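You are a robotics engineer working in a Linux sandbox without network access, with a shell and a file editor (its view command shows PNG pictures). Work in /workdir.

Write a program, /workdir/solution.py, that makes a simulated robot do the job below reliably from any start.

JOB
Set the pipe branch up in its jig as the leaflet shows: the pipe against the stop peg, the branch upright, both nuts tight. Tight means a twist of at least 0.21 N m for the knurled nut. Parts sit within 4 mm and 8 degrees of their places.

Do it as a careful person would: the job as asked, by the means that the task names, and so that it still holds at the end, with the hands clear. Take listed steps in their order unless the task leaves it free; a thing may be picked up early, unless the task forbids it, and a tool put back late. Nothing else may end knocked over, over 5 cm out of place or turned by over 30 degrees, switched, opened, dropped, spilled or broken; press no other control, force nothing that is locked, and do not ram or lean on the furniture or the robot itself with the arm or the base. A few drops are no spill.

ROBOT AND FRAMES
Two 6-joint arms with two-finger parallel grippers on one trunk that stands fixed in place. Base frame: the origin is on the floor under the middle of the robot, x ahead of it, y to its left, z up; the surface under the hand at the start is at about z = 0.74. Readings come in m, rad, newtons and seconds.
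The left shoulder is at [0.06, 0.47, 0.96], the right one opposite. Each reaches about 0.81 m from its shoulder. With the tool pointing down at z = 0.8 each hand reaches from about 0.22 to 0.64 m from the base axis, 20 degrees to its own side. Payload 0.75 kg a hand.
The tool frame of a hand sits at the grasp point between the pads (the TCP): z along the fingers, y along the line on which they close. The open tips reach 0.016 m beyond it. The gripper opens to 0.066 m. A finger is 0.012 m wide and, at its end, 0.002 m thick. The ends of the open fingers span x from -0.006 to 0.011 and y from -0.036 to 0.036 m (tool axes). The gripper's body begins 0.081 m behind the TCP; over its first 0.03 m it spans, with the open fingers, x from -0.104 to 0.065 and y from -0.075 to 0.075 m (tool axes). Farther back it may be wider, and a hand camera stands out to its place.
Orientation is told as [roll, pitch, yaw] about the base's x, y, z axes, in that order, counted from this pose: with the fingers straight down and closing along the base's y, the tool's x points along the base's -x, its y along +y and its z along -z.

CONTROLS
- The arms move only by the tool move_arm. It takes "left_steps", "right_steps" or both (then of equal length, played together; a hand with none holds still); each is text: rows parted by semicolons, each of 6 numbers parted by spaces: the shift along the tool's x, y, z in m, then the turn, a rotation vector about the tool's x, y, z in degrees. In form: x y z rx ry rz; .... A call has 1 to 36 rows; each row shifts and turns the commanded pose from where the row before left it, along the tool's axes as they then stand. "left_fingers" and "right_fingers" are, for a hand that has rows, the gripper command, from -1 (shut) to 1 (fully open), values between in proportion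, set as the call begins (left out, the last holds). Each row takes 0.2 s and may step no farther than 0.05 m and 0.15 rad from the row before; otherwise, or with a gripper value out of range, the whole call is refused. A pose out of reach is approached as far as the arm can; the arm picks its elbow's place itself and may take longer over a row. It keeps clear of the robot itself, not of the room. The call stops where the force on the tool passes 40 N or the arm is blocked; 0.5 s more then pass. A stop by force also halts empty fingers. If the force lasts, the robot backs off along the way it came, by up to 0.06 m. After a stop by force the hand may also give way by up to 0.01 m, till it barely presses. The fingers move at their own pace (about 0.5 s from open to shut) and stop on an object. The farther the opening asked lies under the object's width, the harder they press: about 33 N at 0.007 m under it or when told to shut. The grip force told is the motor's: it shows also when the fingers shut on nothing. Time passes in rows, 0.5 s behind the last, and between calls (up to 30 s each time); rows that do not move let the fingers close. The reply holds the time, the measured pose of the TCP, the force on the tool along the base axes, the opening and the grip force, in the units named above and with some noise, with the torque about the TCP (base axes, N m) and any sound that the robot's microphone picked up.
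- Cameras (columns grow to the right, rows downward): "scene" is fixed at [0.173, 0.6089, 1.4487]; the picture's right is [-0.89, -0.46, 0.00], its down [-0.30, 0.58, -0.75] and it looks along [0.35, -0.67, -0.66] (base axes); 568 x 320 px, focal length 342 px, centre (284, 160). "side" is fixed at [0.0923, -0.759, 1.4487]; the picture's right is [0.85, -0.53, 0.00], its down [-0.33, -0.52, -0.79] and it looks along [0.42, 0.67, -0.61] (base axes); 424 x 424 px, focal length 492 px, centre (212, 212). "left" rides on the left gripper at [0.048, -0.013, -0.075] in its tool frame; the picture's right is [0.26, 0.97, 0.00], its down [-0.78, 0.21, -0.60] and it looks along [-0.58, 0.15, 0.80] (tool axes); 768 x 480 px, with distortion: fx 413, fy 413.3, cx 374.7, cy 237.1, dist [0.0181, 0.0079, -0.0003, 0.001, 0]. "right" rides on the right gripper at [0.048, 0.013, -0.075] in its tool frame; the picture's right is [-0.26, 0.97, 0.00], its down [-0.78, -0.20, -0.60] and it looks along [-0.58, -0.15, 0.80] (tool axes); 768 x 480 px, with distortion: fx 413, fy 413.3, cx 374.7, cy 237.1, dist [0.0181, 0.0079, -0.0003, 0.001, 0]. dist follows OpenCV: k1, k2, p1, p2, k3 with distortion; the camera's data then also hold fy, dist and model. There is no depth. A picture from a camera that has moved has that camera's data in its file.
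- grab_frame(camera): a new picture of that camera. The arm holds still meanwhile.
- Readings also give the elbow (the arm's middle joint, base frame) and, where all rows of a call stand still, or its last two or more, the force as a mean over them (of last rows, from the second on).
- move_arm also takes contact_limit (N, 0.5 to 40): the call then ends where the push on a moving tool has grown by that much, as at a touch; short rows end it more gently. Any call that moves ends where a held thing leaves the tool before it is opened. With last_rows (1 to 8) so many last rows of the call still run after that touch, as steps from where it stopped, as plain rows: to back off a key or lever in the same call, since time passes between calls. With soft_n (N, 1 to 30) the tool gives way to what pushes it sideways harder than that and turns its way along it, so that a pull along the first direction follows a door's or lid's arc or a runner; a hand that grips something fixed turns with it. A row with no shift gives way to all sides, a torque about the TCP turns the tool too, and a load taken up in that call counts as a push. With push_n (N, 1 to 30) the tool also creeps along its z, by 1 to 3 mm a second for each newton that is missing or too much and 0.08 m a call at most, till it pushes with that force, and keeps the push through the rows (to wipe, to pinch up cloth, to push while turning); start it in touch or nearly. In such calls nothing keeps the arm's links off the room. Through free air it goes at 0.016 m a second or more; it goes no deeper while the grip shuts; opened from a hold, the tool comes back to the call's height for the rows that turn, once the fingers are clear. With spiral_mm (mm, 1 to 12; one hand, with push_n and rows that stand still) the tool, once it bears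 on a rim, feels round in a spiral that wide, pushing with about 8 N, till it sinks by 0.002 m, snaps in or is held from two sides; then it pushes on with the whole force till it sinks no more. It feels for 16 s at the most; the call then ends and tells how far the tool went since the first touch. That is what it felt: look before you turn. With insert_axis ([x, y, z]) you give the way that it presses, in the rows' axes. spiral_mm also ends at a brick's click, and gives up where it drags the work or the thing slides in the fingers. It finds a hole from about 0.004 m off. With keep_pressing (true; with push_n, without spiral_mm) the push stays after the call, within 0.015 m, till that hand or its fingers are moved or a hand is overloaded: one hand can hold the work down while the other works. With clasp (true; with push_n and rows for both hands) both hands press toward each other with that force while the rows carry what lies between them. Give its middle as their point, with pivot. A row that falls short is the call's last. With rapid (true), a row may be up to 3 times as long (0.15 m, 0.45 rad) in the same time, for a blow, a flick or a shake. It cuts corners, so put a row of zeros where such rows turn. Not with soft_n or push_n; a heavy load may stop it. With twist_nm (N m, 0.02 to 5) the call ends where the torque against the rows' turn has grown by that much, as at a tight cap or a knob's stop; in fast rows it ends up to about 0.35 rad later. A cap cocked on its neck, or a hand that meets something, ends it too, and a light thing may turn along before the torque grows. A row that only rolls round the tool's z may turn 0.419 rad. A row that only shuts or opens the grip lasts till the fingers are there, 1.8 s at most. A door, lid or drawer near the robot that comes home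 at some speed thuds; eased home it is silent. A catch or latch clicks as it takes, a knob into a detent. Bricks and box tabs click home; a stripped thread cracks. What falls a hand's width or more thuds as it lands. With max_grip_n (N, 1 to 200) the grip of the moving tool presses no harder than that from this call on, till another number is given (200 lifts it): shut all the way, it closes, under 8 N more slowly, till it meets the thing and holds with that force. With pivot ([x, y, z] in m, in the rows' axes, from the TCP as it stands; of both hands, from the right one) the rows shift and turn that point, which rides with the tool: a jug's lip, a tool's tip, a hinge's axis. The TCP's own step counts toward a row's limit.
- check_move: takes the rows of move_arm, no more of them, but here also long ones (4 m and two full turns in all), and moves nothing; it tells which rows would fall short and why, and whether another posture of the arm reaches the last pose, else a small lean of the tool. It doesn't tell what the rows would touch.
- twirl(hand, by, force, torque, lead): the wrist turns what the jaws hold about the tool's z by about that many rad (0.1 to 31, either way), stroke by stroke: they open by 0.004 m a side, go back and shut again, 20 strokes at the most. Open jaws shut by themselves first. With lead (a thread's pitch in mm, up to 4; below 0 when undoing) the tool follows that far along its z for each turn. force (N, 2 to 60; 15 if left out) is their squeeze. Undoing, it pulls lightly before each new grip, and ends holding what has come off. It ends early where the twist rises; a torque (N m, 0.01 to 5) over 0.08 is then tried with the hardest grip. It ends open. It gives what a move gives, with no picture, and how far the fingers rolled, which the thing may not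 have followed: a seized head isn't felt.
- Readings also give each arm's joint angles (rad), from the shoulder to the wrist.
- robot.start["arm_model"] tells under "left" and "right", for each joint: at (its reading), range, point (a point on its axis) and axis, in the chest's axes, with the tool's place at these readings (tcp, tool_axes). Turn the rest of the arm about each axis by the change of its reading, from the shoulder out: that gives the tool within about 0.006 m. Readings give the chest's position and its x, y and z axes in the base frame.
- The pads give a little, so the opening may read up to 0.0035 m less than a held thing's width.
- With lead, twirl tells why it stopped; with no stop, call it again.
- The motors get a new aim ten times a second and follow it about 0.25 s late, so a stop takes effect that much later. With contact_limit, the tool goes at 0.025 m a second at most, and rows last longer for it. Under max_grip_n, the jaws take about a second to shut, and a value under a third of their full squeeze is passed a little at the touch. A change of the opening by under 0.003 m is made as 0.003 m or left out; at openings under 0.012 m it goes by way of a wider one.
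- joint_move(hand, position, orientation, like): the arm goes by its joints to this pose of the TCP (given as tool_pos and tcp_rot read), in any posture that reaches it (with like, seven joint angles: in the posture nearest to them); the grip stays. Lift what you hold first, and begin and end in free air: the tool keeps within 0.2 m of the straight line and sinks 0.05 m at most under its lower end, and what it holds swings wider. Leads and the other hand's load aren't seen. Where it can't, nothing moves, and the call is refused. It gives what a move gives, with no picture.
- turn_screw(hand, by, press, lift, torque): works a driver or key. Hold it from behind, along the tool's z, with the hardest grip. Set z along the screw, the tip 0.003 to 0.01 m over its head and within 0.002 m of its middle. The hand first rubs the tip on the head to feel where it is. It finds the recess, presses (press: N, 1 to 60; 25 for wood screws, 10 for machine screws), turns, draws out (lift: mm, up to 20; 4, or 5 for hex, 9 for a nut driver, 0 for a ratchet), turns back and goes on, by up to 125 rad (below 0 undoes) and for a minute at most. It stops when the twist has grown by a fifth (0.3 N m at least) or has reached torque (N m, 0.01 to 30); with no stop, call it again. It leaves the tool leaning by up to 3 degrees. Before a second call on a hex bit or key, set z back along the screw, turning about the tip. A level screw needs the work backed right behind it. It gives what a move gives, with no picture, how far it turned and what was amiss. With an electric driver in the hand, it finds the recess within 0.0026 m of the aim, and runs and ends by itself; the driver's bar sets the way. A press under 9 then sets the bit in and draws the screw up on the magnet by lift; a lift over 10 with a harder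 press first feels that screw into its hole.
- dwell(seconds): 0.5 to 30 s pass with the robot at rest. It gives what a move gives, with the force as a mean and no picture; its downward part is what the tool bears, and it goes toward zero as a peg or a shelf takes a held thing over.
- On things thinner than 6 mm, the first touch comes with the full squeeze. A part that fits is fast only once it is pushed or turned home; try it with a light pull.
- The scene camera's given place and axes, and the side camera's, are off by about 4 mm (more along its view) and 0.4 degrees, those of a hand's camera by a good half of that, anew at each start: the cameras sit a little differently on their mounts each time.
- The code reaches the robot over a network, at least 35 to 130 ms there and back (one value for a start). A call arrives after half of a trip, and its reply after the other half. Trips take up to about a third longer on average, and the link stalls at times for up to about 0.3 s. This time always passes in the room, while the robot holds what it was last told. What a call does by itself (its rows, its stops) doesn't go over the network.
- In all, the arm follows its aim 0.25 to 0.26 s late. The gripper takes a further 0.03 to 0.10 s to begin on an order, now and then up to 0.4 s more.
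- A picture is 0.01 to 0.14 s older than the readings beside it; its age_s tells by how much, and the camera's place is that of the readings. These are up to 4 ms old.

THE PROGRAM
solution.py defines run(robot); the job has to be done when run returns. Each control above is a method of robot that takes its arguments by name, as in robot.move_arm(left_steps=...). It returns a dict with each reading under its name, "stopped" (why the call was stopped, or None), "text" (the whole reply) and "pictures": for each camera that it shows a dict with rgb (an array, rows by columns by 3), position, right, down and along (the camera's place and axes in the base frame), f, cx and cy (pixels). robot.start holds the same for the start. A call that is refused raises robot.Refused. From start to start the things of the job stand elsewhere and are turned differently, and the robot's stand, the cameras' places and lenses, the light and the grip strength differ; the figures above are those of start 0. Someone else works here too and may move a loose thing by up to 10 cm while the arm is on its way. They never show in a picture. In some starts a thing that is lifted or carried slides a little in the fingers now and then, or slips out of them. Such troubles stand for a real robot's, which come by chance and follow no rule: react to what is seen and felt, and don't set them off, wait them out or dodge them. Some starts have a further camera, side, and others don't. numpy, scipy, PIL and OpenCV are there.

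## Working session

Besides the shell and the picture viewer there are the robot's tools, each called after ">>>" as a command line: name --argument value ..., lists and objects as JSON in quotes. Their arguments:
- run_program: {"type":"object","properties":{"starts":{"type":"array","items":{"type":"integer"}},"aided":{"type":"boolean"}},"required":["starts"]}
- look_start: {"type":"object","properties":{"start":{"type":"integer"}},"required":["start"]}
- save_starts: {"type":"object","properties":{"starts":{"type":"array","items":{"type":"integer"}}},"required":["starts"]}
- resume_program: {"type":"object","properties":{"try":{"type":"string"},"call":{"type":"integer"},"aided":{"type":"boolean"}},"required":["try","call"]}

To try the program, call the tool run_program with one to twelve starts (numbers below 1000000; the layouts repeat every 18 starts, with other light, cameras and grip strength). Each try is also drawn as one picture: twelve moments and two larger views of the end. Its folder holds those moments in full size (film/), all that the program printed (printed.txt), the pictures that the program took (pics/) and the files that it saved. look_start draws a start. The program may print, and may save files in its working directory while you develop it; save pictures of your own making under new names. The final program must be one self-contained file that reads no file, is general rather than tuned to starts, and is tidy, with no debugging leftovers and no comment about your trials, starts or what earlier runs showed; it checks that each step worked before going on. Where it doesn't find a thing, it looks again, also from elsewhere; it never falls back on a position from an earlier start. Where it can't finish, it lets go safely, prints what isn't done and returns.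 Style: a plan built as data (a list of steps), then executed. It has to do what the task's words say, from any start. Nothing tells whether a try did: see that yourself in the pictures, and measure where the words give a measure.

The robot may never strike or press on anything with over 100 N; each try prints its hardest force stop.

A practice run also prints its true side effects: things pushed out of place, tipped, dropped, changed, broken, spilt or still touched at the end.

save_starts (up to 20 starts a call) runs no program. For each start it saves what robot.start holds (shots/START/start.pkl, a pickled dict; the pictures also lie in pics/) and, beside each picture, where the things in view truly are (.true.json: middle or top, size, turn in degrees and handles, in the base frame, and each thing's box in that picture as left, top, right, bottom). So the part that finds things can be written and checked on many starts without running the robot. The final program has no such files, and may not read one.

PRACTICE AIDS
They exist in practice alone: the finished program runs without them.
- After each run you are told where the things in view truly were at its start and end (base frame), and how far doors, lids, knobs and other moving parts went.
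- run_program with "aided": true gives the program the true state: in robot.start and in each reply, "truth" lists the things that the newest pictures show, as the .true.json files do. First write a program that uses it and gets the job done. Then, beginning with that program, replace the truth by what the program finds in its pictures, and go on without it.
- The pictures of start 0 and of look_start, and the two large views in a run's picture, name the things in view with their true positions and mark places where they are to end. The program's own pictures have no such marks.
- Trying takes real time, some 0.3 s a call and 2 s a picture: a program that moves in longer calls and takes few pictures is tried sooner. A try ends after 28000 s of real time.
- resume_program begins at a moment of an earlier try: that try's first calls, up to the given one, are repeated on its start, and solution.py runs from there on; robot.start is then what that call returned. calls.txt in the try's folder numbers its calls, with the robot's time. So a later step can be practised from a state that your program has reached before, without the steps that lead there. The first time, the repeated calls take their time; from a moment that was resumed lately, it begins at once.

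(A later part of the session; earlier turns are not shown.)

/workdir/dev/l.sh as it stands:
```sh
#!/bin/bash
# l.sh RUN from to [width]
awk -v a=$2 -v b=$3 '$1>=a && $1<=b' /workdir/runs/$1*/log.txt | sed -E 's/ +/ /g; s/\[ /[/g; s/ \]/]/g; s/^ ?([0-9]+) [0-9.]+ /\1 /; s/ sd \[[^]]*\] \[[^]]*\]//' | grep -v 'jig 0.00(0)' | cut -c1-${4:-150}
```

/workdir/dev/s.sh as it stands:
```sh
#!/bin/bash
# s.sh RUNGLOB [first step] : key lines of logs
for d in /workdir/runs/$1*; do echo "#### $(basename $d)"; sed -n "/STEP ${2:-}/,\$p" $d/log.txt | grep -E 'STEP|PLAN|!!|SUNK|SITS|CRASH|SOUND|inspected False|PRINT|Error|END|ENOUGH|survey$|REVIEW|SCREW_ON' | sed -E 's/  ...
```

>>> run_program --starts '[19,21,22,23,24,27,28,29,30,31,32,33]' --aided true

```text
start 19: the program ran to its end; ended at 1684 s after 796 calls; force stops 0; side effects: none; picture: runs/029_start19/film.png
truly, at the start (base frame, m): vee block middle [0.551, -0.249, 0.757], turned -87.0 degrees; clamp strap middle [0.745, -0.354, 0.745], turned 107.0 degrees; vee block middle [0.617, -0.297, 0.757], turned -93.0 degrees; clamp strap middle [0.409, -0.233, 0.745], turned 43.0 degrees; drilled pipe middle [0.528, -0.395, 0.764], turned 177.0 degrees; stop peg middle [0.584, 0.231, 0.771], turned 8.0 degrees; branch saddle middle [0.375, -0.091, 0.755], turned 123.0 degrees; short branch pipe middle [0.639, 0.135, 0.77], turned 176.0 degrees; pipe flange middle [0.716, 0.25, 0.749], turned -57.0 degrees; knurled nut middle [0.418, 0.072, 0.748], turned -117.0 degrees; knurled nut middle [0.328, 0.083, 0.748], turned -126.0 degrees; square tube leg middle [0.395, 0.745, 0.795], turned -90.0 degrees; square tube leg middle [0.395, 0.835, 0.795], turned -90.0 degrees; cross rib middle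 [0.57, 0.616, 0.769], turned 0.0 degrees; short apron middle [0.57, 0.582, 0.769], turned 0.0 degrees; cross rib middle [0.57, 0.548, 0.769], turned 0.0 degrees
truly, at the end (base frame, m): vee block middle [0.521, 0.038, 0.773], turned -90.0 degrees; clamp strap middle [0.555, 0.0, 0.824], turned -91.0 degrees; vee block middle [0.521, -0.158, 0.773], turned -90.0 degrees; clamp strap middle [0.555, -0.12, 0.824], turned -90.0 degrees; drilled pipe middle [0.521, -0.061, 0.798], turned 90.0 degrees; stop peg middle [0.521, -0.189, 0.773], turned 11.0 degrees; branch saddle middle [0.521, -0.062, 0.826], turned 90.0 degrees; short branch pipe middle [0.521, -0.062, 0.857], turned 163.0 degrees; pipe flange middle [0.521, -0.062, 0.884], turned -90.0 degrees; knurled nut middle [0.557, -0.12, 0.837], turned -113.0 degrees; knurled nut middle [0.557, 0.0, 0.837], turned -58.0 degrees; square tube leg middle [0.515, 0.44, 0.795], turned -90.0 degrees; square tube leg middle [0.395, 0.745, 0.795], turned -90.0 degrees
The pipe branch is set up in its jig.

start 21: the program ran to its end; ended at 1622 s after 812 calls; force stops 0; side effects: none; picture: runs/029_start21/film.png
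truly, at the start (base frame, m): vee block middle [0.376, -0.185, 0.757], turned -84.0 degrees; clamp strap middle [0.345, -0.061, 0.745], turned -152.0 degrees; vee block middle [0.688, -0.276, 0.757], turned -105.0 degrees; clamp strap middle [0.549, -0.205, 0.745], turned -116.0 degrees; drilled pipe middle [0.486, -0.325, 0.774], turned -90.0 degrees; stop peg middle [0.589, 0.177, 0.771], turned 38.0 degrees; branch saddle middle [0.67, 0.157, 0.755], turned 113.0 degrees; short branch pipe middle [0.537, 0.222, 0.77], turned 113.0 degrees; pipe flange middle [0.394, 0.072, 0.749], turned -162.0 degrees; knurled nut middle [0.335, 0.191, 0.748], turned 147.0 degrees; knurled nut middle [0.546, 0.297, 0.748], turned 138.0 degrees; square tube leg middle [0.515, 0.49, 0.795], turned -90.0 degrees; square tube leg middle [0.605, 0.49, 0.795], turned -90.0 degrees
truly, at the end (base frame, m): vee block middle [0.521, 0.088, 0.773], turned -90.0 degrees; clamp strap middle [0.555, 0.049, 0.824], turned -89.0 degrees; vee block middle [0.521, -0.108, 0.773], turned -90.0 degrees; clamp strap middle [0.555, -0.069, 0.824], turned -90.0 degrees; drilled pipe middle [0.521, -0.011, 0.798], turned 90.0 degrees; stop peg middle [0.521, -0.139, 0.773], turned -79.0 degrees; branch saddle middle [0.521, -0.011, 0.826], turned 90.0 degrees; short branch pipe middle [0.521, -0.01, 0.857], turned 114.0 degrees; pipe flange middle [0.521, -0.01, 0.884], turned 180.0 degrees; knurled nut middle [0.557, 0.05, 0.837], turned 110.0 degrees; knurled nut middle [0.557, -0.07, 0.837], turned 135.0 degrees; square tube leg middle [0.515, 0.49, 0.795], turned -90.0 degrees
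The pipe branch is set up in its jig.

start 22: the program ran to its end; ended at 2064 s after 1099 calls; force stops 1, the hardest at 40 N; side effects: none; picture: runs/029_start22/film.png
truly, at the start (base frame, m): vee block middle [0.721, -0.331, 0.757], turned 16.0 degrees; clamp strap middle [0.715, -0.441, 0.745], turned 7.0 degrees; vee block middle [0.583, -0.326, 0.757], turned -111.0 degrees; clamp strap middle [0.65, -0.155, 0.745], turned -6.0 degrees; drilled pipe middle [0.399, -0.197, 0.761], turned -94.0 degrees; stop peg middle [0.582, 0.249, 0.771], turned 114.0 degrees; branch saddle middle [0.52, 0.267, 0.755], turned -113.0 degrees; short branch pipe middle [0.647, 0.131, 0.77], turned 41.0 degrees; pipe flange middle [0.369, 0.103, 0.749], turned -81.0 degrees; knurled nut middle [0.578, 0.315, 0.748], turned 175.0 degrees; knurled nut middle [0.348, 0.286, 0.748], turned -87.0 degrees; keeper bar middle [0.481, -0.95, 0.744], turned -90.0 degrees; new roller middle [0.551, -0.92, 0.747], turned -90.0 degrees; scrap tray middle [0.531, -0.5, 0.754], turned -90.0 degrees
truly, at the end (base frame, m): vee block middle [0.521, 0.138, 0.773], turned -90.0 degrees; clamp strap middle [0.555, 0.1, 0.824], turned -89.0 degrees; vee block middle [0.521, -0.058, 0.773], turned -90.0 degrees; clamp strap middle [0.555, -0.02, 0.824], turned -89.0 degrees; drilled pipe middle [0.521, 0.039, 0.798], turned -90.0 degrees; stop peg middle [0.521, -0.088, 0.773], turned 56.0 degrees; branch saddle middle [0.521, 0.04, 0.826], turned -90.0 degrees; short branch pipe middle [0.522, 0.04, 0.857], turned 116.0 degrees; pipe flange middle [0.522, 0.039, 0.884], turned -93.0 degrees; knurled nut middle [0.557, -0.02, 0.837], turned 106.0 degrees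; knurled nut middle [0.557, 0.1, 0.837], turned -10.0 degrees; square tube leg middle [0.515, 0.54, 0.795], turned -90.0 degrees; scrap tray middle [0.531, -0.5, 0.754], turned -90.0 degrees
The pipe branch is set up in its jig.

start 23: the program ran to its end; ended at 1949 s after 979 calls; force stops 0; side effects: none; picture: runs/029_start23/film.png
truly, at the start (base frame, m): vee block middle [0.32, 0.022, 0.757], turned -1.0 degrees; clamp strap middle [0.714, -0.251, 0.745], turned -94.0 degrees; vee block middle [0.405, 0.036, 0.757], turned 174.0 degrees; clamp strap middle [0.555, -0.311, 0.745], turned 27.0 degrees; drilled pipe middle [0.459, -0.285, 0.767], turned -10.0 degrees; stop peg middle [0.641, 0.269, 0.771], turned 131.0 degrees; branch saddle middle [0.313, 0.221, 0.755], turned 92.0 degrees; short branch pipe middle [0.546, 0.273, 0.77], turned 128.0 degrees; pipe flange middle [0.472, 0.383, 0.749], turned 149.0 degrees; knurled nut middle [0.407, 0.176, 0.748], turned -159.0 degrees; knurled nut middle [0.597, 0.27, 0.748], turned 94.0 degrees; square tube leg middle [0.515, 0.54, 0.795], turned -90.0 degrees; square tube leg middle [0.605, 0.54, 0.795], turned -90.0 degrees
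truly, at the end (base frame, m): vee block middle [0.521, 0.138, 0.773], turned -90.0 degrees; clamp strap middle [0.555, -0.02, 0.824], turned -90.0 degrees; vee block middle [0.521, -0.058, 0.773], turned 90.0 degrees; clamp strap middle [0.555, 0.1, 0.824], turned -89.0 degrees; drilled pipe middle [0.521, 0.039, 0.798], turned 90.0 degrees; stop peg middle [0.521, -0.089, 0.773], turned 126.0 degrees; branch saddle middle [0.521, 0.038, 0.826], turned -91.0 degrees; short branch pipe middle [0.522, 0.038, 0.857], turned 100.0 degrees; pipe flange middle [0.522, 0.038, 0.884], turned 180.0 degrees; knurled nut middle [0.557, -0.02, 0.837], turned -94.0 degrees; knurled nut middle [0.557, 0.1, 0.837], turned 83.0 degrees; square tube leg middle [0.515, 0.54, 0.795], turned -90.0 degrees; scrap tray middle [0.531, -0.5, 0.754], turned -90.0 degrees
The pipe branch is set up in its jig.

start 24: the program ran to its end; ended at 862 s after 538 calls; force stops 0; side effects: none; picture: runs/029_start24/film.png
truly, at the start (base frame, m): vee block middle [0.424, -0.202, 0.757], turned -101.0 degrees; clamp strap middle [0.667, -0.277, 0.745], turned 60.0 degrees; vee block middle [0.398, -0.052, 0.757], turned 118.0 degrees; clamp strap middle [0.616, -0.361, 0.745], turned 68.0 degrees; drilled pipe middle [0.44, -0.422, 0.762], turned 91.0 degrees; stop peg middle [0.556, 0.192, 0.771], turned -25.0 degrees; branch saddle middle [0.654, 0.151, 0.755], turned -167.0 degrees; short branch pipe middle [0.495, 0.227, 0.77], turned 47.0 degrees; pipe flange middle [0.398, 0.078, 0.749], turned 82.0 degrees; knurled nut middle [0.329, 0.047, 0.748], turned 135.0 degrees; knurled nut middle [0.52, 0.316, 0.748], turned 11.0 degrees
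truly, at the end (base frame, m): vee block middle [0.521, -0.108, 0.773], turned -90.0 degrees; clamp strap middle [0.555, -0.07, 0.824], turned -90.0 degrees; vee block middle [0.521, 0.088, 0.773], turned 90.0 degrees; clamp strap middle [0.555, 0.05, 0.824], turned -90.0 degrees; drilled pipe middle [0.521, -0.012, 0.798], turned -90.0 degrees; stop peg middle [0.521, -0.14, 0.773], turned -10.0 degrees; branch saddle middle [0.521, -0.013, 0.826], turned 88.0 degrees; short branch pipe middle [0.495, 0.227, 0.77], turned 47.0 degrees; pipe flange middle [0.398, 0.078, 0.749], turned 82.0 degrees; knurled nut middle [0.288, 0.022, 0.748], turned 129.0 degrees; knurled nut middle [0.52, 0.316, 0.748], turned 11.0 degrees; square tube leg middle [0.515, 0.49, 0.795], turned -90.0 degrees
Stopped: no hand can take the nut to its place.
Not done: right nut, left nut, branch pipe, flange.

start 27: the program ran to its end; ended at 1569 s after 758 calls; force stops 0; side effects: none; picture: runs/029_start27/film.png
truly, at the start (base frame, m): vee block middle [0.712, -0.378, 0.757], turned 95.0 degrees; clamp strap middle [0.395, -0.147, 0.745], turned -71.0 degrees; vee block middle [0.397, -0.288, 0.757], turned -173.0 degrees; clamp strap middle [0.571, -0.259, 0.745], turned 93.0 degrees; drilled pipe middle [0.486, -0.325, 0.774], turned -90.0 degrees; stop peg middle [0.581, 0.216, 0.771], turned 95.0 degrees; branch saddle middle [0.356, 0.016, 0.755], turned -130.0 degrees; short branch pipe middle [0.475, 0.268, 0.77], turned -104.0 degrees; pipe flange middle [0.382, 0.273, 0.749], turned -68.0 degrees; knurled nut middle [0.414, 0.102, 0.748], turned 143.0 degrees; knurled nut middle [0.534, 0.363, 0.748], turned -65.0 degrees
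truly, at the end (base frame, m): vee block middle [0.521, -0.108, 0.773], turned 90.0 degrees; clamp strap middle [0.555, -0.07, 0.824], turned -91.0 degrees; vee block middle [0.521, 0.088, 0.773], turned -90.0 degrees; clamp strap middle [0.554, 0.049, 0.824], turned -89.0 degrees; drilled pipe middle [0.521, -0.012, 0.798], turned 90.0 degrees; stop peg middle [0.521, -0.14, 0.773], turned 98.0 degrees; branch saddle middle [0.521, -0.012, 0.826], turned -91.0 degrees; short branch pipe middle [0.521, -0.012, 0.857], turned -83.0 degrees; pipe flange middle [0.521, -0.012, 0.884], turned -180.0 degrees; knurled nut middle [0.557, -0.07, 0.837], turned 144.0 degrees; knurled nut middle [0.557, 0.05, 0.837], turned -29.0 degrees; square tube leg middle [0.515, 0.49, 0.795], turned -90.0 degrees; scrap tray middle [0.531, -0.55, 0.754], turned -90.0 degrees
The pipe branch is set up in its jig.

start 28: the program ran to its end; ended at 1851 s after 952 calls; force stops 0; side effects: none; picture: runs/029_start28/film.png
truly, at the start (base frame, m): vee block middle [0.33, -0.11, 0.757], turned 53.0 degrees; clamp strap middle [0.669, -0.294, 0.745], turned -170.0 degrees; vee block middle [0.304, -0.32, 0.757], turned -170.0 degrees; clamp strap middle [0.57, -0.449, 0.745], turned -101.0 degrees; drilled pipe middle [0.58, -0.35, 0.767], turned -87.0 degrees; stop peg middle [0.582, 0.258, 0.771], turned -36.0 degrees; branch saddle middle [0.317, 0.269, 0.755], turned -109.0 degrees; short branch pipe middle [0.656, 0.162, 0.77], turned 156.0 degrees; pipe flange middle [0.479, 0.257, 0.749], turned 33.0 degrees; knurled nut middle [0.343, 0.065, 0.748], turned 130.0 degrees; knurled nut middle [0.519, 0.36, 0.748], turned 132.0 degrees
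truly, at the end (base frame, m): vee block middle [0.521, -0.108, 0.773], turned 90.0 degrees; clamp strap middle [0.555, -0.07, 0.824], turned -90.0 degrees; vee block middle [0.521, 0.088, 0.773], turned -90.0 degrees; clamp strap middle [0.554, 0.049, 0.824], turned 91.0 degrees; drilled pipe middle [0.521, -0.012, 0.798], turned 90.0 degrees; stop peg middle [0.521, -0.14, 0.773], turned -64.0 degrees; branch saddle middle [0.521, -0.012, 0.826], turned 91.0 degrees; short branch pipe middle [0.521, -0.012, 0.857], turned 124.0 degrees; pipe flange middle [0.521, -0.012, 0.884], turned 90.0 degrees; knurled nut middle [0.557, -0.07, 0.837], turned 133.0 degrees; knurled nut middle [0.557, 0.05, 0.837], turned -90.0 degrees; square tube leg middle [0.515, 0.49, 0.795], turned -90.0 degrees; scrap tray middle [0.531, -0.55, 0.754], turned -90.0 degrees
The pipe branch is set up in its jig.

start 29: the program did not end by itself; ended at 51 s after 33 calls; force stops 0; side effects: none; picture: runs/029_start29/film.png
truly, at the start (base frame, m): vee block middle [0.547, -0.273, 0.757], turned 6.0 degrees; clamp strap middle [0.423, -0.17, 0.745], turned -14.0 degrees; vee block middle [0.675, -0.334, 0.757], turned -58.0 degrees; clamp strap middle [0.654, -0.423, 0.745], turned -85.0 degrees; drilled pipe middle [0.456, -0.375, 0.764], turned -170.0 degrees; stop peg middle [0.577, 0.24, 0.771], turned -172.0 degrees; branch saddle middle [0.503, 0.334, 0.755], turned -140.0 degrees; short branch pipe middle [0.519, 0.18, 0.77], turned -177.0 degrees; pipe flange middle [0.387, 0.078, 0.749], turned -151.0 degrees; knurled nut middle [0.33, 0.161, 0.748], turned -159.0 degrees; knurled nut middle [0.34, 0.291, 0.748], turned 35.0 degrees; scrap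 tray middle [0.531, -0.55, 0.754], turned -90.0 degrees
truly, at the end (base frame, m): vee block middle [0.547, -0.273, 0.757], turned 6.0 degrees; clamp strap middle [0.423, -0.17, 0.745], turned -14.0 degrees; vee block middle [0.675, -0.334, 0.757], turned -58.0 degrees; clamp strap middle [0.654, -0.423, 0.745], turned -85.0 degrees; drilled pipe middle [0.456, -0.375, 0.764], turned -170.0 degrees; stop peg middle [0.577, 0.24, 0.771], turned -172.0 degrees; branch saddle middle [0.503, 0.334, 0.755], turned -140.0 degrees; short branch pipe middle [0.519, 0.18, 0.77], turned -177.0 degrees; pipe flange middle [0.387, 0.078, 0.749], turned -151.0 degrees; knurled nut middle [0.33, 0.161, 0.748], turned -159.0 degrees; knurled nut middle [0.34, 0.291, 0.748], turned 35.0 degrees; square tube leg middle [0.515, 0.49, 0.795], turned -90.0 degrees

start 30: the program ran to its end; ended at 2038 s after 1146 calls; force stops 0; side effects: none; picture: runs/029_start30/film.png
truly, at the start (base frame, m): vee block middle [0.311, -0.097, 0.757], turned 140.0 degrees; clamp strap middle [0.281, -0.233, 0.745], turned 179.0 degrees; vee block middle [0.692, -0.461, 0.757], turned 95.0 degrees; clamp strap middle [0.574, -0.384, 0.745], turned -110.0 degrees; drilled pipe middle [0.529, -0.316, 0.763], turned 176.0 degrees; stop peg middle [0.479, 0.249, 0.771], turned 95.0 degrees; branch saddle middle [0.705, 0.272, 0.755], turned 18.0 degrees; short branch pipe middle [0.527, 0.203, 0.77], turned -25.0 degrees; pipe flange middle [0.468, 0.317, 0.749], turned 35.0 degrees; knurled nut middle [0.362, 0.162, 0.748], turned 105.0 degrees; knurled nut middle [0.382, 0.269, 0.748], turned 178.0 degrees; square tube leg middle [0.465, 0.49, 0.795], turned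 -90.0 degrees; square tube leg middle [0.555, 0.49, 0.795], turned -90.0 degrees
truly, at the end (base frame, m): vee block middle [0.471, 0.088, 0.773], turned 90.0 degrees; clamp strap middle [0.504, -0.07, 0.824], turned -91.0 degrees; vee block middle [0.471, -0.108, 0.773], turned 90.0 degrees; clamp strap middle [0.505, 0.05, 0.824], turned -89.0 degrees; drilled pipe middle [0.471, -0.013, 0.798], turned 90.0 degrees; stop peg middle [0.674, -0.273, 0.748], turned -1.0 degrees; branch saddle middle [0.471, -0.013, 0.826], turned -91.0 degrees; short branch pipe middle [0.471, -0.013, 0.857], turned -39.0 degrees; pipe flange middle [0.47, -0.012, 0.884], turned 89.0 degrees; knurled nut middle [0.507, -0.07, 0.837], turned 75.0 degrees; knurled nut middle [0.507, 0.05, 0.837], turned 140.0 degrees; square tube leg middle [0.465, 0.49, 0.795], turned -90.0 degrees; scrap tray middle [0.481, -0.55, 0.754], turned -90.0 degrees; square tube leg middle [0.555, 0.49, 0.795], turned -90.0 degrees; short apron middle [0.52, 0.564, 0.769], turned 0.0 degrees; cross rib middle [0.52, 0.598, 0.769], turned 0.0 degrees
The pipe branch is set up in its jig.

start 31: the program ran to its end; ended at 1604 s after 774 calls; force stops 0; side effects: none; picture: runs/029_start31/film.png
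truly, at the start (base frame, m): vee block middle [0.361, -0.013, 0.757], turned 133.0 degrees; clamp strap middle [0.504, -0.282, 0.745], turned 68.0 degrees; vee block middle [0.624, -0.33, 0.757], turned -80.0 degrees; clamp strap middle [0.591, -0.49, 0.745], turned -80.0 degrees; drilled pipe middle [0.386, -0.332, 0.761], turned 89.0 degrees; stop peg middle [0.661, 0.295, 0.771], turned 53.0 degrees; branch saddle middle [0.559, 0.308, 0.755], turned -80.0 degrees; short branch pipe middle [0.545, 0.149, 0.77], turned 33.0 degrees; pipe flange middle [0.333, 0.21, 0.749], turned 139.0 degrees; knurled nut middle [0.334, 0.104, 0.748], turned 44.0 degrees; knurled nut middle [0.476, 0.249, 0.748], turned -106.0 degrees; square tube leg middle [0.465, 0.44, 0.795], turned -90.0 degrees; leaflet middle [0.745, -0.007, 0.873], turned -91.0 degrees
truly, at the end (base frame, m): vee block middle [0.471, 0.038, 0.773], turned 90.0 degrees; clamp strap middle [0.505, 0.0, 0.824], turned -90.0 degrees; vee block middle [0.471, -0.158, 0.773], turned -90.0 degrees; clamp strap middle [0.505, -0.12, 0.824], turned -89.0 degrees; drilled pipe middle [0.471, -0.062, 0.798], turned 90.0 degrees; stop peg middle [0.471, -0.19, 0.773], turned -23.0 degrees; branch saddle middle [0.471, -0.062, 0.826], turned -90.0 degrees; short branch pipe middle [0.471, -0.062, 0.857], turned 16.0 degrees; pipe flange middle [0.471, -0.061, 0.884], turned 90.0 degrees; knurled nut middle [0.507, -0.12, 0.837], turned 48.0 degrees; knurled nut middle [0.507, 0.0, 0.837], turned -64.0 degrees; square tube leg middle [0.465, 0.44, 0.795], turned -90.0 degrees; short apron middle [0.52, 0.514, 0.769], turned 0.0 degrees; square tube leg middle [0.345, 0.745, 0.795], turned -90.0 degrees; square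 tube leg middle [0.555, 0.44, 0.795], turned -90.0 degrees; cross rib middle [0.52, 0.548, 0.769], turned 0.0 degrees
The pipe branch is set up in its jig.

start 32: the program ran to its end; ended at 1204 s after 762 calls; force stops 2, the hardest at 40 N; side effects: none; picture: runs/029_start32/film.png
truly, at the start (base frame, m): vee block middle [0.578, -0.235, 0.757], turned -64.0 degrees; clamp strap middle [0.618, -0.372, 0.745], turned -120.0 degrees; vee block middle [0.346, -0.206, 0.757], turned 138.0 degrees; clamp strap middle [0.482, -0.295, 0.745], turned -147.0 degrees; drilled pipe middle [0.517, -0.387, 0.768], turned 22.0 degrees; stop peg middle [0.572, 0.158, 0.771], turned -7.0 degrees; branch saddle middle [0.631, 0.291, 0.755], turned -57.0 degrees; short branch pipe middle [0.625, 0.078, 0.77], turned -18.0 degrees; pipe flange middle [0.324, -0.079, 0.749], turned 73.0 degrees; knurled nut middle [0.436, 0.195, 0.748], turned -63.0 degrees; knurled nut middle [0.495, 0.23, 0.748], turned 36.0 degrees
truly, at the end (base frame, m): vee block middle [0.471, -0.158, 0.773], turned 90.0 degrees; clamp strap middle [0.619, -0.372, 0.745], turned -120.0 degrees; vee block middle [0.471, 0.038, 0.773], turned -90.0 degrees; clamp strap middle [0.482, -0.296, 0.745], turned -147.0 degrees; drilled pipe middle [0.471, -0.062, 0.798], turned 90.0 degrees; stop peg middle [0.471, -0.19, 0.773], turned -41.0 degrees; branch saddle middle [0.47, -0.062, 0.827], turned -84.0 degrees; short branch pipe middle [0.625, 0.078, 0.77], turned -18.0 degrees; pipe flange middle [0.324, -0.079, 0.749], turned 73.0 degrees; knurled nut middle [0.436, 0.195, 0.748], turned -63.0 degrees; knurled nut middle [0.495, 0.23, 0.748], turned 36.0 degrees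; square tube leg middle [0.465, 0.44, 0.795], turned -90.0 degrees; square tube leg middle [0.345, 0.745, 0.795], turned -90.0 degrees; short apron middle [0.52, 0.514, 0.769], turned 0.0 degrees; cross rib middle [0.52, 0.548, 0.769], turned 0.0 degrees; square tube leg middle [0.555, 0.44, 0.795], turned -90.0 degrees
Stopped: the strap is no longer where it was.
Not done: right strap, left strap, right nut, left nut, branch pipe, flange.

start 33: the program ran to its end; ended at 1670 s after 849 calls; force stops 0; side effects: none; picture: runs/029_start33/film.png
truly, at the start (base frame, m): vee block middle [0.552, -0.401, 0.757], turned -147.0 degrees; clamp strap middle [0.268, -0.361, 0.745], turned -40.0 degrees; vee block middle [0.593, -0.265, 0.757], turned 162.0 degrees; clamp strap middle [0.635, -0.471, 0.745], turned 168.0 degrees; drilled pipe middle [0.348, -0.403, 0.761], turned 77.0 degrees; stop peg middle [0.507, 0.086, 0.771], turned 106.0 degrees; branch saddle middle [0.339, -0.11, 0.755], turned -175.0 degrees; short branch pipe middle [0.451, 0.086, 0.77], turned -36.0 degrees; pipe flange middle [0.481, 0.165, 0.749], turned 142.0 degrees; knurled nut middle [0.267, -0.006, 0.748], turned -132.0 degrees; knurled nut middle [0.402, 0.134, 0.748], turned -101.0 degrees; square tube leg middle [0.465, 0.39, 0.795], turned -90.0 degrees
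truly, at the end (base frame, m): vee block middle [0.471, -0.208, 0.773], turned -90.0 degrees; clamp strap middle [0.505, -0.049, 0.824], turned -91.0 degrees; vee block middle [0.471, -0.012, 0.773], turned 90.0 degrees; clamp strap middle [0.505, -0.169, 0.824], turned -90.0 degrees; drilled pipe middle [0.471, -0.111, 0.798], turned -90.0 degrees; stop peg middle [0.471, -0.239, 0.773], turned -179.0 degrees; branch saddle middle [0.471, -0.112, 0.826], turned 90.0 degrees; short branch pipe middle [0.471, -0.111, 0.857], turned -35.0 degrees; pipe flange middle [0.471, -0.111, 0.884], turned 180.0 degrees; knurled nut middle [0.507, -0.17, 0.837], turned -169.0 degrees; knurled nut middle [0.507, -0.05, 0.837], turned -98.0 degrees; square tube leg middle [0.465, 0.39, 0.795], turned -90.0 degrees; square tube leg middle [0.345, 0.695, 0.795], turned -90.0 degrees; short apron middle [0.52, 0.464, 0.769], turned 0.0 degrees; cross rib middle [0.52, 0.498, 0.769], turned 0.0 degrees; short apron middle [0.52, 0.532, 0.769], turned 0.0 degrees
The pipe branch is set up in its jig.
```

```bash
cd /workdir; cp -r src dev/src_029; tail -5 runs/029_start29/log.txt | cut -c1-200; cat runs/029_start29/printed.txt | tail; dev/s.sh 029_start30 2 | head -60; dev/s.sh 029_start32 4 | head -70
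```

```text
  33   51.1   [27] jig 0.69(242) step [ 0.5 -0.8  0.8] [-0.1 -0.   0.1]
  33   51.1   [29] jig 0.60(71) step [ 0.2 -1.3  1. ] [-0.1  0.   0. ]
  33   51.1   [31] jig 0.52(15) step [0.7 0.  0.1] [-0. -0.  0.]
  33   51.1   [33] jig 0.65(236) step [ 0.3 -0.5  0.6] [-0.1 -0.1 -0. ]
  33   51.1  surveyed base [516.3  -8.8 736.7] h0.4 l0.3 offs [array([ 1.7,  0.4,  0.3, -3.6, -0.8,  1.9]), array([-0.8,  0.3, -0.3,  2.1,  1.8,  0.3])]
#### 029_start30
115 STEP 2 stop peg
119 PLAN left relay c5.1 w16 [8.2 258.8 41.4] tilt0 roll-0 > [-140. 20. 42.] tilt0 roll0
137 SUNK [-0.8 -0.1 -0.1] Fz 5.8
144 PLAN right final c0.1 w16 [-139.8 20. 41.8] tilt0 roll0 > [0. -128.6 44. ] tilt0 roll0
180 SUNK [0.1 -2.5 0.3] Fz 7.8
186 SITS True [-0.2 -128.8 3.3] h0.1 l0.3 T[0. -129. 33.] yaw 97.0 tilt 0
186 STEP 3 pipe
190 PLAN right relay c9.9 w42 [57.3 -306.1 22. ] tilt28 roll-28 > [0. 4.5 57.9] tilt20 roll20
212 SUNK [1.3 -1. 0.4] Fz 6.6
220 PLAN right final c2.3 w42 [0.6 2.5 58.8] tilt15 roll-2 > [0. -0.5 57.9] tilt25 roll20
233 !! go: the right arm was stopped: stopped in row 5 (right hand): the arm was blocked
248 SUNK [1. 0.6 -2.5] Fz 6.3
255 PLAN right final c3.2 w42 [0.7 -8.5 59.9] tilt15 roll-4 > [-0. -12.5 57.9] tilt25 roll20
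268 !! go: the right arm was stopped: stopped in row 5 (right hand): the arm was blocked
282 SUNK [-0.2 0. -2. ] Fz 6.8
289 PLAN left final c3.7 w42 [0.3 1.9 58.7] tilt16 roll5 > [0. -0.5 57.9] tilt33 roll30
303 !! go: the left arm was stopped: stopped in row 6 (left hand): the arm was blocked
314 SUNK [1.4 -3.1 3.2] Fz 7.4
321 PLAN right final c3.2 w42 [0.1 13.6 58.2] tilt15 roll1 > [0. 11.5 57.9] tilt25 roll20
334 !! go: the right arm was stopped: stopped in row 5 (right hand): the arm was blocked
347 SUNK [1.5 -0.2 -0.5] Fz 6.5
354 PLAN left final c4.1 w42 [0.2 11. 58.5] tilt17 roll7 > [0. 11.5 57.9] tilt33 roll30
367 !! go: the left arm was stopped: stopped in row 5 (left hand): the arm was blocked
381 SUNK [-0.3 -0.8 -0.5] Fz 10.4
388 PLAN left final c4.6 w42 [0.1 -14.8 58.7] tilt21 roll15 > [-0. -12.5 57.9] tilt33 roll30
402 !! go: the left arm was stopped: stopped in row 6 (left hand): the arm was blocked
410 !! creep: something is in the way of the left hand
410 SUNK [0. 0. 12.9] Fz 12.3
418 PLAN right final c1.3 w42 [0.1 -3.8 72.2] tilt9 roll3 > [0. -0.5 57.9] tilt18 roll10
443 SUNK [1. -0.1 1. ] Fz 7.8
456 SITS True [-0.2 -1.7 57.9] h-90.0 l0.3 T[0. -2. 58.] yaw 90.0 tilt 0
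456 STEP 4 saddle
461 PLAN left final c3.4 w34 [234.9 281.2 18.2] tilt37 roll0 > [-0.1 -2.1 89.3] tilt38 roll0
485 SUNK [-0.7 -0.9 -0.1] Fz 5.6
494 SITS False [0. -2.3 70.3] h100.5 l1.2 T[0. -2. 86.] yaw -91.0 tilt 0
498 PLAN right final c0.3 w34 [0. -3. 88.8] tilt15 roll1 > [0.1 -1.8 89.3] tilt15 roll0
524 SUNK [0.9 -1.1 0.4] Fz 7.8
530 SITS True [0.4 -2.4 69.8] h89.9 l0.3 T[-1. -3. 86.] yaw -93.0 tilt 1
530 STEP 5 right strap
534 PLAN right final c1.1 w22 [-190.2 -214.4 9.7] tilt8 roll0 > [25.6 -60. 88.3] tilt7 roll0
568 SUNK [1.2 0.3 0. ] Fz 9.5
573 SITS True [33. -59.8 79. ] h-1.0 l0.7 T[33. -60. 84.] yaw -91.0 tilt 0
573 STEP 6 left strap
577 PLAN right relay c6.8 w22 [109.7 -376.9 7.6] tilt1 roll-1 > [-136. 13.1 8. ] tilt0 roll0
595 SUNK [0.5 0.8 0.8] Fz 6.0
603 PLAN left final c1.3 w22 [-150.4 39.5 10. ] tilt15 roll0 > [11.7 60. 88.3] tilt15 roll0
638 SUNK [0.2 -1.4 1.5] Fz 9.0
643 SITS True [33.7 59.7 79.7] h1.0 l0.7 T[34. 60. 84.] yaw -89.0 tilt 0
643 STEP 7 right nut
647 PLAN right final5 c3.2 w30 [-109.3 172.2 12.6] tilt38 roll0 > [36.1 -60. 101.6] tilt38 roll0
677 SUNK [0.1 -0.4 -1. ] Fz 8.8
910 SITS True [36.1 -60.2 89. ] h0.0 l0.1 T[36. -60. 97.] yaw 75.0 tilt 0
910 STEP 8 left nut
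915 PLAN left final5 c1.0 w30 [-89.4 278.5 12.8] tilt22 roll-0 > [36.1 60. 101.6] tilt22 roll0
945 SUNK [-0.7 -0.2 -0.6] Fz 11.3
1032 SITS True [36.1 60. 89.1] h0.0 l0.2 T[36. 60. 97.] yaw 140.0 tilt 0
1032 STEP 9 branch pipe
1036 PLAN left final c0.6 w21 [55.7 212.8 39.8] tilt22 roll-0 > [0.2 -1.9 127.3] tilt22 roll0
1073 SUNK [1.4 -1.6 0.4] Fz 6.6
#### 029_start32
437 STEP 4 saddle
442 PLAN left final c1.3 w34 [161.4 350.7 18.3] tilt30 roll0 > [0.4 -1.7 89.3] tilt30 roll0
472 SUNK [0.2 -0.1 -1. ] Fz 7.8
482 SITS False [-0.7 -1.7 70. ] h99.4 l1.0 T[0. -2. 86.] yaw -87.0 tilt 0
486 PLAN right final c0.1 w34 [-0.6 -2.5 88.3] tilt7 roll0 > [0.2 -1.1 89.3] tilt8 roll0
512 SUNK [-0.4 0.5 -0.3] Fz 7.4
517 SITS True [-0.2 -1.3 70.7] h-89.9 l0.5 T[-1. -2. 87.] yaw -84.0 tilt 1
517 STEP 5 right strap
521 PLAN right final c1.3 w22 [23.4 -252.9 9.5] tilt8 roll-0 > [55.6 -60. 88.3] tilt8 roll0
532 !! glide: the right arm was stopped: stopped in row 8 (right hand): the held thing left the tool
540 inspected False [3.4 -251.2 35.6] h-58.4 l4.7 T[11. -236. 5.] yaw -147.0 tilt 0
550 inspected False [153.4 -301. 10.7] h-30.4 l88.4 T[148. -312. 5.] yaw -120.0 tilt 0
554 inspected False [153.2 -301. 11.5] h-30.1 l88.6 T[148. -312. 5.] yaw -120.0 tilt 0
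558 inspected False [148.4 -309.7 10.8] h-30.3 l91.6 T[148. -312. 5.] yaw -120.0 tilt 0
562 inspected False [90.3 102.2 26.9] h-106.8 l90.0 T[154. 138. 30.] yaw -18.0 tilt 0
566 inspected False [80.1 104.2 26.9] h-103.4 l90.0 T[154. 138. 30.] yaw -18.0 tilt 0
566 survey
600 inspected False [5.2 -239.1 11. ] h122.7 l89.8 T[11. -236. 5.] yaw -147.0 tilt 0
604 inspected False [153.5 -301.6 10.3] h-30.7 l88.5 T[148. -312. 5.] yaw -120.0 tilt 0
608 PLAN none
611 !! swivel: the strap is no longer where it was
613 !! go: the left arm was stopped: out of reach
615 !! go: the left arm was stopped: out of reach
615 inspected False [-210.4 470.5 11.2] h-92.8 l90.4 T[-6. 500. 55.] yaw -90.0 tilt 0
625 PLAN none
637 PLAN none
648 PLAN none
659 PLAN none
670 PLAN none
681 PLAN none
692 PLAN none
703 PLAN none
714 PLAN none
725 PLAN none
737 PLAN none
748 PLAN none
756 PRINT Stopped: the strap is no longer where it was.
760 REVIEW ['right strap', 'left strap', 'right nut', 'left nut', 'branch pipe', 'flange'] 1.2/0.5 1.2/0.7 0.7/0.3 2.3/0.3 2.0/1.5
762 PRINT Not done: right strap, left strap, right nut, left nut, branch pipe, flange.
762 END
 762 1203.6  real 1054 s, cpu 154 s
```

```bash
cd /workdir; ls -la runs/029_start29 runs/029_start28 | head -50; free -m; dmesg 2>/dev/null | tail -3; tail -3 runs/029_start29/calls.txt; grep -h "STEP 0" runs/029*/log.txt; du -sh runs; df -h /workdir | tail -1
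```

```text
runs/029_start28:
total 83844
drwxr-xr-x  4 agent agent    4096 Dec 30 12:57 .
drwxr-xr-x 85 agent agent    4096 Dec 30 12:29 ..
-rw-r--r--  1 agent agent   20602 Jan  1  1970 calls.txt
drwxr-xr-x  2 agent agent    4096 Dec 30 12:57 film
-rw-r--r--  1 agent agent 1475578 Jan  1  1970 film.png
-rw-r--r--  1 agent agent  556149 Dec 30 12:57 leads.pkl
-rw-r--r--  1 agent agent  186119 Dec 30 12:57 log.txt
-rw-r--r--  1 agent agent 1143491 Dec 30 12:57 marks.pkl
drwxr-xr-x  2 agent agent   20480 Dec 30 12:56 pics
-rw-r--r--  1 agent agent      38 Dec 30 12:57 printed.txt
-rw-r--r--  1 agent agent  107300 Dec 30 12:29 solution.py
-rw-r--r--  1 agent agent 8435493 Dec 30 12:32 state0.pkl
-rw-r--r--  1 agent agent 6875438 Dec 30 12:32 state1.pkl
-rw-r--r--  1 agent agent 7685348 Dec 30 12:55 state10.pkl
-rw-r--r--  1 agent agent 6875691 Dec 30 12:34 state2.pkl
-rw-r--r--  1 agent agent 6929508 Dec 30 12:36 state3.pkl
-rw-r--r--  1 agent agent 7324589 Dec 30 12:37 state4.pkl
-rw-r--r--  1 agent agent 7853628 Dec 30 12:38 state5.pkl
-rw-r--r--  1 agent agent 7540807 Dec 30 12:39 state6.pkl
-rw-r--r--  1 agent agent 7541106 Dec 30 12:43 state7.pkl
-rw-r--r--  1 agent agent 7606284 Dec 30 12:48 state8.pkl
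-rw-r--r--  1 agent agent 7606521 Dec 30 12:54 state9.pkl

runs/029_start29:
total 1484
drwxr-xr-x  4 agent agent    4096 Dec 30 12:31 .
drwxr-xr-x 85 agent agent    4096 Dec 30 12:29 ..
-rw-r--r--  1 agent agent     647 Jan  1  1970 calls.txt
drwxr-xr-x  2 agent agent    4096 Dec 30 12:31 film
-rw-r--r--  1 agent agent 1380313 Jan  1  1970 film.png
-rw-r--r--  1 agent agent    5851 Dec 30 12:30 log.txt
drwxr-xr-x  2 agent agent    4096 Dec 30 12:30 pics
-rw-r--r--  1 agent agent       0 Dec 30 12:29 printed.txt
-rw-r--r--  1 agent agent  107300 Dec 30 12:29 solution.py
               total        used        free      shared  buff/cache   available
Mem:            3984         345        3659          13         208        3639
Swap:              0           0           0
31 49.2 s grab_frame
32 51.1 s move_arm
33 51.3 s grab_frame
  33   48.1  ===== STEP 0 right vee block (real 179 s, cpu 31 s)
  33   49.9  ===== STEP 0 right vee block (real 174 s, cpu 30 s)
  33   48.8  ===== STEP 0 right vee block (real 168 s, cpu 30 s)
  33   51.9  ===== STEP 0 right vee block (real 177 s, cpu 31 s)
  33   50.3  ===== STEP 0 right vee block (real 172 s, cpu 30 s)
  33   49.4  ===== STEP 0 right vee block (real 167 s, cpu 30 s)
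  33   47.4  ===== STEP 0 right vee block (real 163 s, cpu 30 s)
  33   51.7  ===== STEP 0 right vee block (real 177 s, cpu 30 s)
  33   49.8  ===== STEP 0 right vee block (real 171 s, cpu 30 s)
  33   51.3  ===== STEP 0 right vee block (real 147 s, cpu 30 s)
  33   49.7  ===== STEP 0 right vee block (real 173 s, cpu 30 s)
5.1G	runs
/dev/vda        252G  6.6G   75G   9% /
```

```bash
cd /workdir; dev/l.sh 029_start30 212 248 150 | grep -v "^[0-9]* \[.*jig"; dev/s.sh 029_start32 3 | head -40
```

```text
212 inch (2 3 0 -1 -1 2)>(0 0 0 -2 0 0) [1.4 2.6 58.1] tilt21 roll21 lag [-1.6 1.3 -0.9] F [-2.2 -3.4 6.6] w 42.1
212 SUNK [1.3 -1. 0.4] Fz 6.6
212 LET_GO
213 inch (-0 -8 -0 -0 -0 -0)>(0 0 -2 0 0 0) [1.7 3.1 58.8] tilt21 roll21 lag [-0.8 2.3 4.] F [0.7 -2.2 3.2] w 42.1
214 fingers 0.066 grip 0.2 -> [0.2 2.9 56.9] tilt21 roll21 lag [0.6 2.4 5.5] F [1.4 0.2 3.] w 66.0
215 glide to [-10.7 3. 84.8] tilt21 roll21 -> [-11.2 3.7 86.9] tilt21 roll21 lag [1.4 5.2 31.3] F [4.2 6.6 -1.5] w 66.0
216 glide to [-22. 3.7 124.9] tilt21 roll21 -> [-22.3 3. 125.] tilt21 roll21 lag [0.4 4.2 31.6] F [3.1 4.2 -1.7] w 66.0
216 inspect pipe [1.6 4. 59.] h-90.0 l19.5
217 go right [-71.9 1.6 208.2] tilt8 roll0 -> [-72.7 2.8 211.] tilt8 roll0 lag [-0.7 1.1 32.6] F [-0.9 -1.8 -3.4] w 66.0 q [55.9 43.6 42. -4.8 87. 47.
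219 go right [-21.4 -65.9 208.2] tilt8 roll0 -> [-21. -66.5 210.6] tilt8 roll-0 lag [0.7 0.1 26.] F [6.1 6.2 1.] w 66.0 q [43.8 36.3 55.1 5.7 79.9 -34
220 [218] pipe 0.57(247) step [1.4 -0.7 -0.6] [-3. 0.2 0.] -> [0.8 2.6 58.7] h-90.0 l22.4
220 [220] pipe 0.60(199) step [0.3 -0.7 0.2] [-0. -0.3 -0.2] -> [0.6 2.6 58.8] h-90.1 l22.4
220 [218] pipe 0.57(247) step [0.1 0.2 -0.] [-0. 0.1 0.1] -> [0.8 2.5 58.7] h-90.0 l22.5
220 [220] pipe 0.60(199) step [0.2 -0.7 0.3] [0. -0.3 -0.2] -> [0.6 2.5 58.8] h-90.1 l22.5
220 inspected True [0.6 2.5 58.8] h-90.1 l22.5 | truth drilled pipe [0. 3. 58.] err [0.6 -0.5 0.8] yaw 90.0 tilt 22
220 PLAN right final c2.3 w42 [0.6 2.5 58.8] tilt15 roll-2 > [0. -0.5 57.9] tilt25 roll20 goal [0. -0.5 57.9] h-90.0 l0.0
220 PICK
221 go right [3.5 -15.5 126.4] tilt15 roll-2 -> [5.1 -15.4 126.5] tilt15 roll-2 lag [3.1 2.6 10.1] F [-6. -5.5 -1.1] w 55.9 q [42.4 50.8 45.9 14.2 73.
222 [222] pipe 0.66(300) step [-0.3 -0.4 -0.9] [0.5 0.1 0.] -> [-0.1 2.9 58.2] h-90.1 l22.0
223 glide to [0.9 -5. 87.1] tilt15 roll-2 -> [-1.4 -5.6 83.8] tilt15 roll-3 lag [1.8 3. 9.] F [-2.3 -3.3 0.8] w 55.9
224 [224] pipe 0.68(350) step [-0.2 -0. 0.1] [0.1 -0. 0.1] -> [-0.1 3. 58.3] h-90.0 l21.9
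225 hover 6 over [-0.1 3. 58.3] tilt15 roll-2 -> [1.1 4.4 65.9] tilt16 roll-2 lag [2.6 5.8 9.5] F [-5.3 -6.2 0.] w 55.9 miss 1 0 4 -4 -5 -2
226 inch (0 9 0 0 0 0)>(0 7 2 1 -19 -3) [2.8 6. 61.6] tilt16 roll-1 lag [0.4 3. 7.5] F [2.1 1.3 1.5] w 55.9
227 inch (1 0 0 -4 14 1)>(2 7 -9 -5 28 0) [-1.1 3.4 59.1] tilt15 roll-2 lag [1.9 3.7 8.8] F [-3.8 -3.3 1.2] w 55.9
228 inch (-1 2 0 0 -3 -2)>(0 1 0 -2 0 0) [-0.9 3. 58.4] tilt15 roll-2 lag [2.7 3.6 9.1] F [-5. -4. 1.2] w 55.9
228 crept 0.9 0.3
229 fingers 0 grip 33.3 -> [0.9 2.7 58.5] tilt15 roll-2 lag [1. 4. 9.5] F [-3. -5.2 1.9] w 42.4
230 glide to [0.9 2.7 98.5] tilt15 roll-2 -> [-2.5 -2.1 75.5] tilt13 roll-3 lag [7.9 10.5 62.7] F [3.2 2. -8.3] w 42.4
231 [231] pipe 0.64(316) step [-0. -0.1 0.3] [-1.1 0.4 -0.2] -> [-4. -2.4 75.1] h-90.4 l24.4
231 load True [-4. -2.4 75.1] h-90.4 l24.4 | truth drilled pipe [-4. -3. 75.] err [0. 0.6 0.1] yaw 90.0 tilt 25
231 INSERT
231 BRING
232 STOPPED stopped in row 5 (right hand): the arm was blocked; the commanded pose is now the measured one
233 settle -> [-46.6 -27.4 54.1] tilt12 roll-10 lag [4.1 5.1 19.2] F [-0.1 -0.7 -4.6] w 42.1
233 !! go: the right arm was stopped: stopped in row 5 (right hand): the arm was blocked; the commanded pose is now the measured one
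233 !! bring: the right arm was stopped: stopped in row 5 (right hand): the arm was blocked; the commanded pose is now the measured one
233 !! insert: the right arm was stopped: stopped in row 5 (right hand): the arm was blocked; the commanded pose is now the measured one
233 FREE_HAND
234 fingers None grip 33.4 -> [-46.6 -27.4 54.1] tilt12 roll-10 lag [4.1 5.1 19.3] F [-0.8 -1.5 -4.8] w 42.1
235 glide to [-46.6 -27.4 84.1] tilt12 roll-10 -> [-46.8 -29.3 76.2] tilt12 roll-10 lag [7.2 7.5 42.3] F [2.7 2. -6.9] w 42.1
235 SET_DOWN
235 BRING
236 go right [0.6 2.4 87.7] tilt14 roll-1 -> [2.2 -1.8 79.2] tilt14 roll-2 lag [4.4 6. 18.4] F [-7. -6.9 -4.1] w 42.1 q [44.2 56.5 43.7 12.4 69.9 131.
237 [237] pipe 0.43(311) step [0.6 -0.1 0.4] [0.4 1.5 0.3] -> [1.3 -2.6 79.8] h-90.3 l22.3
237 load True [1.3 -2.6 79.8] h-90.3 l22.3 | truth drilled pipe [1. -0. 83.] err [0.3 -2.6 -3.2] yaw 90.0 tilt 23
238 hover 12 over [0.5 3.1 57.4] tilt13 roll-2 -> [0.5 3.4 63.] tilt13 roll-1 lag [4.9 6.7 16.8] F [-6.6 -7.4 -3.4] w 42.1 miss -1 -4 -11 1 4 -3
239 [239] pipe 0.42(311) step [-0.6 -0.1 0.3] [0.1 -0.9 -0.2] -> [0.6 2.7 63.7] h-90.3 l22.0
239 load True [0.6 2.7 63.7] h-90.3 l22.0 | truth drilled pipe [0. 5. 66.] err [0.6 -2.3 -2.3] yaw 90.0 tilt 23
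240 inch (-4 4 0 13 -5 -11)>(-0 15 -22 2 4 -0) [2.2 4.9 61.2] tilt13 roll-1 lag [4.6 5.3 16.6] F [-4.6 -4.6 -3.] w 42.1
241 inch (-4 1 0 10 8 -9)>(-4 3 -2 16 0 -14) [1.9 5.6 60.6] tilt14 roll-2 lag [4.5 3.3 16.7] F [-1.5 0.4 -2.] w 42.1
242 inch (-2 0 0 -0 10 -3)>(0 0 5 0 3 -7) [0.4 4.2 58.9] tilt14 roll-2 lag [5.2 2.7 18.3] F [0.1 2.9 -2.] w 42.1
243 inch (-2 0 0 0 3 -2)>(-1 0 0 0 4 0) [0.2 3.3 58.8] tilt14 roll-2 lag [5.5 2.5 18.5] F [-0.6 -1.1 -2.9] w 42.1
243 crept 0.8 1.7
243 SINK
244 inch (-1 3 0 0 -0 -1)>(-2 2 -2 -2 7 0) [0.4 1.4 58.] tilt13 roll-2 lag [5.2 3.7 17.3] F [-6.7 -5.9 -4.] w 42.1
245 inch (1 3 0 0 -4 1)>(0 3 -1 0 0 2) [0.3 1.2 56.5] tilt13 roll-2 lag [5.1 4.4 16.4] F [-7.9 -7.1 -3.5] w 42.1
246 inch (1 3 0 0 -3 1)>(0 2 -2 0 -2 3) [0.7 1.7 55.9] tilt13 roll-2 lag [4.4 4.6 15.] F [-4. -2.8 -2.7] w 42.1
247 inch (1 3 0 -0 -1 1)>(-2 5 -9 4 2 -1) [1.9 2.2 55.9] tilt14 roll-2 lag [3.2 4. 13.3] F [-7.2 -7.5 -0.4] w 42.1
248 inch (1 3 0 -0 4 2)>(0 0 2 5 -4 0) [1.5 3.1 55.6] tilt14 roll-3 lag [1.7 3.3 11.6] F [-0.2 -0.9 6.3] w 42.1
248 SUNK [1. 0.6 -2.5] Fz 6.3
248 LET_GO
#### 029_start32
398 STEP 3 pipe
402 PLAN right final c0.3 w42 [46.6 -326.6 27.8] tilt10 roll1 > [0. -0.5 57.9] tilt8 roll0
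423 SUNK [0.4 1.3 -0.8] Fz 6.3
437 SITS True [-0.1 -2.3 58.5] h90.1 l1.4 T[0. -2. 58.] yaw 90.0 tilt 1
437 STEP 4 saddle
442 PLAN left final c1.3 w34 [161.4 350.7 18.3] tilt30 roll0 > [0.4 -1.7 89.3] tilt30 roll0
472 SUNK [0.2 -0.1 -1. ] Fz 7.8
482 SITS False [-0.7 -1.7 70. ] h99.4 l1.0 T[0. -2. 86.] yaw -87.0 tilt 0
486 PLAN right final c0.1 w34 [-0.6 -2.5 88.3] tilt7 roll0 > [0.2 -1.1 89.3] tilt8 roll0
512 SUNK [-0.4 0.5 -0.3] Fz 7.4
517 SITS True [-0.2 -1.3 70.7] h-89.9 l0.5 T[-1. -2. 87.] yaw -84.0 tilt 1
517 STEP 5 right strap
521 PLAN right final c1.3 w22 [23.4 -252.9 9.5] tilt8 roll-0 > [55.6 -60. 88.3] tilt8 roll0
532 !! glide: the right arm was stopped: stopped in row 8 (right hand): the held thing left the tool
540 inspected False [3.4 -251.2 35.6] h-58.4 l4.7 T[11. -236. 5.] yaw -147.0 tilt 0
550 inspected False [153.4 -301. 10.7] h-30.4 l88.4 T[148. -312. 5.] yaw -120.0 tilt 0
554 inspected False [153.2 -301. 11.5] h-30.1 l88.6 T[148. -312. 5.] yaw -120.0 tilt 0
558 inspected False [148.4 -309.7 10.8] h-30.3 l91.6 T[148. -312. 5.] yaw -120.0 tilt 0
562 inspected False [90.3 102.2 26.9] h-106.8 l90.0 T[154. 138. 30.] yaw -18.0 tilt 0
566 inspected False [80.1 104.2 26.9] h-103.4 l90.0 T[154. 138. 30.] yaw -18.0 tilt 0
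566 survey
600 inspected False [5.2 -239.1 11. ] h122.7 l89.8 T[11. -236. 5.] yaw -147.0 tilt 0
604 inspected False [153.5 -301.6 10.3] h-30.7 l88.5 T[148. -312. 5.] yaw -120.0 tilt 0
608 PLAN none
611 !! swivel: the strap is no longer where it was
613 !! go: the left arm was stopped: out of reach
615 !! go: the left arm was stopped: out of reach
615 inspected False [-210.4 470.5 11.2] h-92.8 l90.4 T[-6. 500. 55.] yaw -90.0 tilt 0
625 PLAN none
637 PLAN none
648 PLAN none
659 PLAN none
670 PLAN none
681 PLAN none
692 PLAN none
703 PLAN none
714 PLAN none
725 PLAN none
737 PLAN none
```

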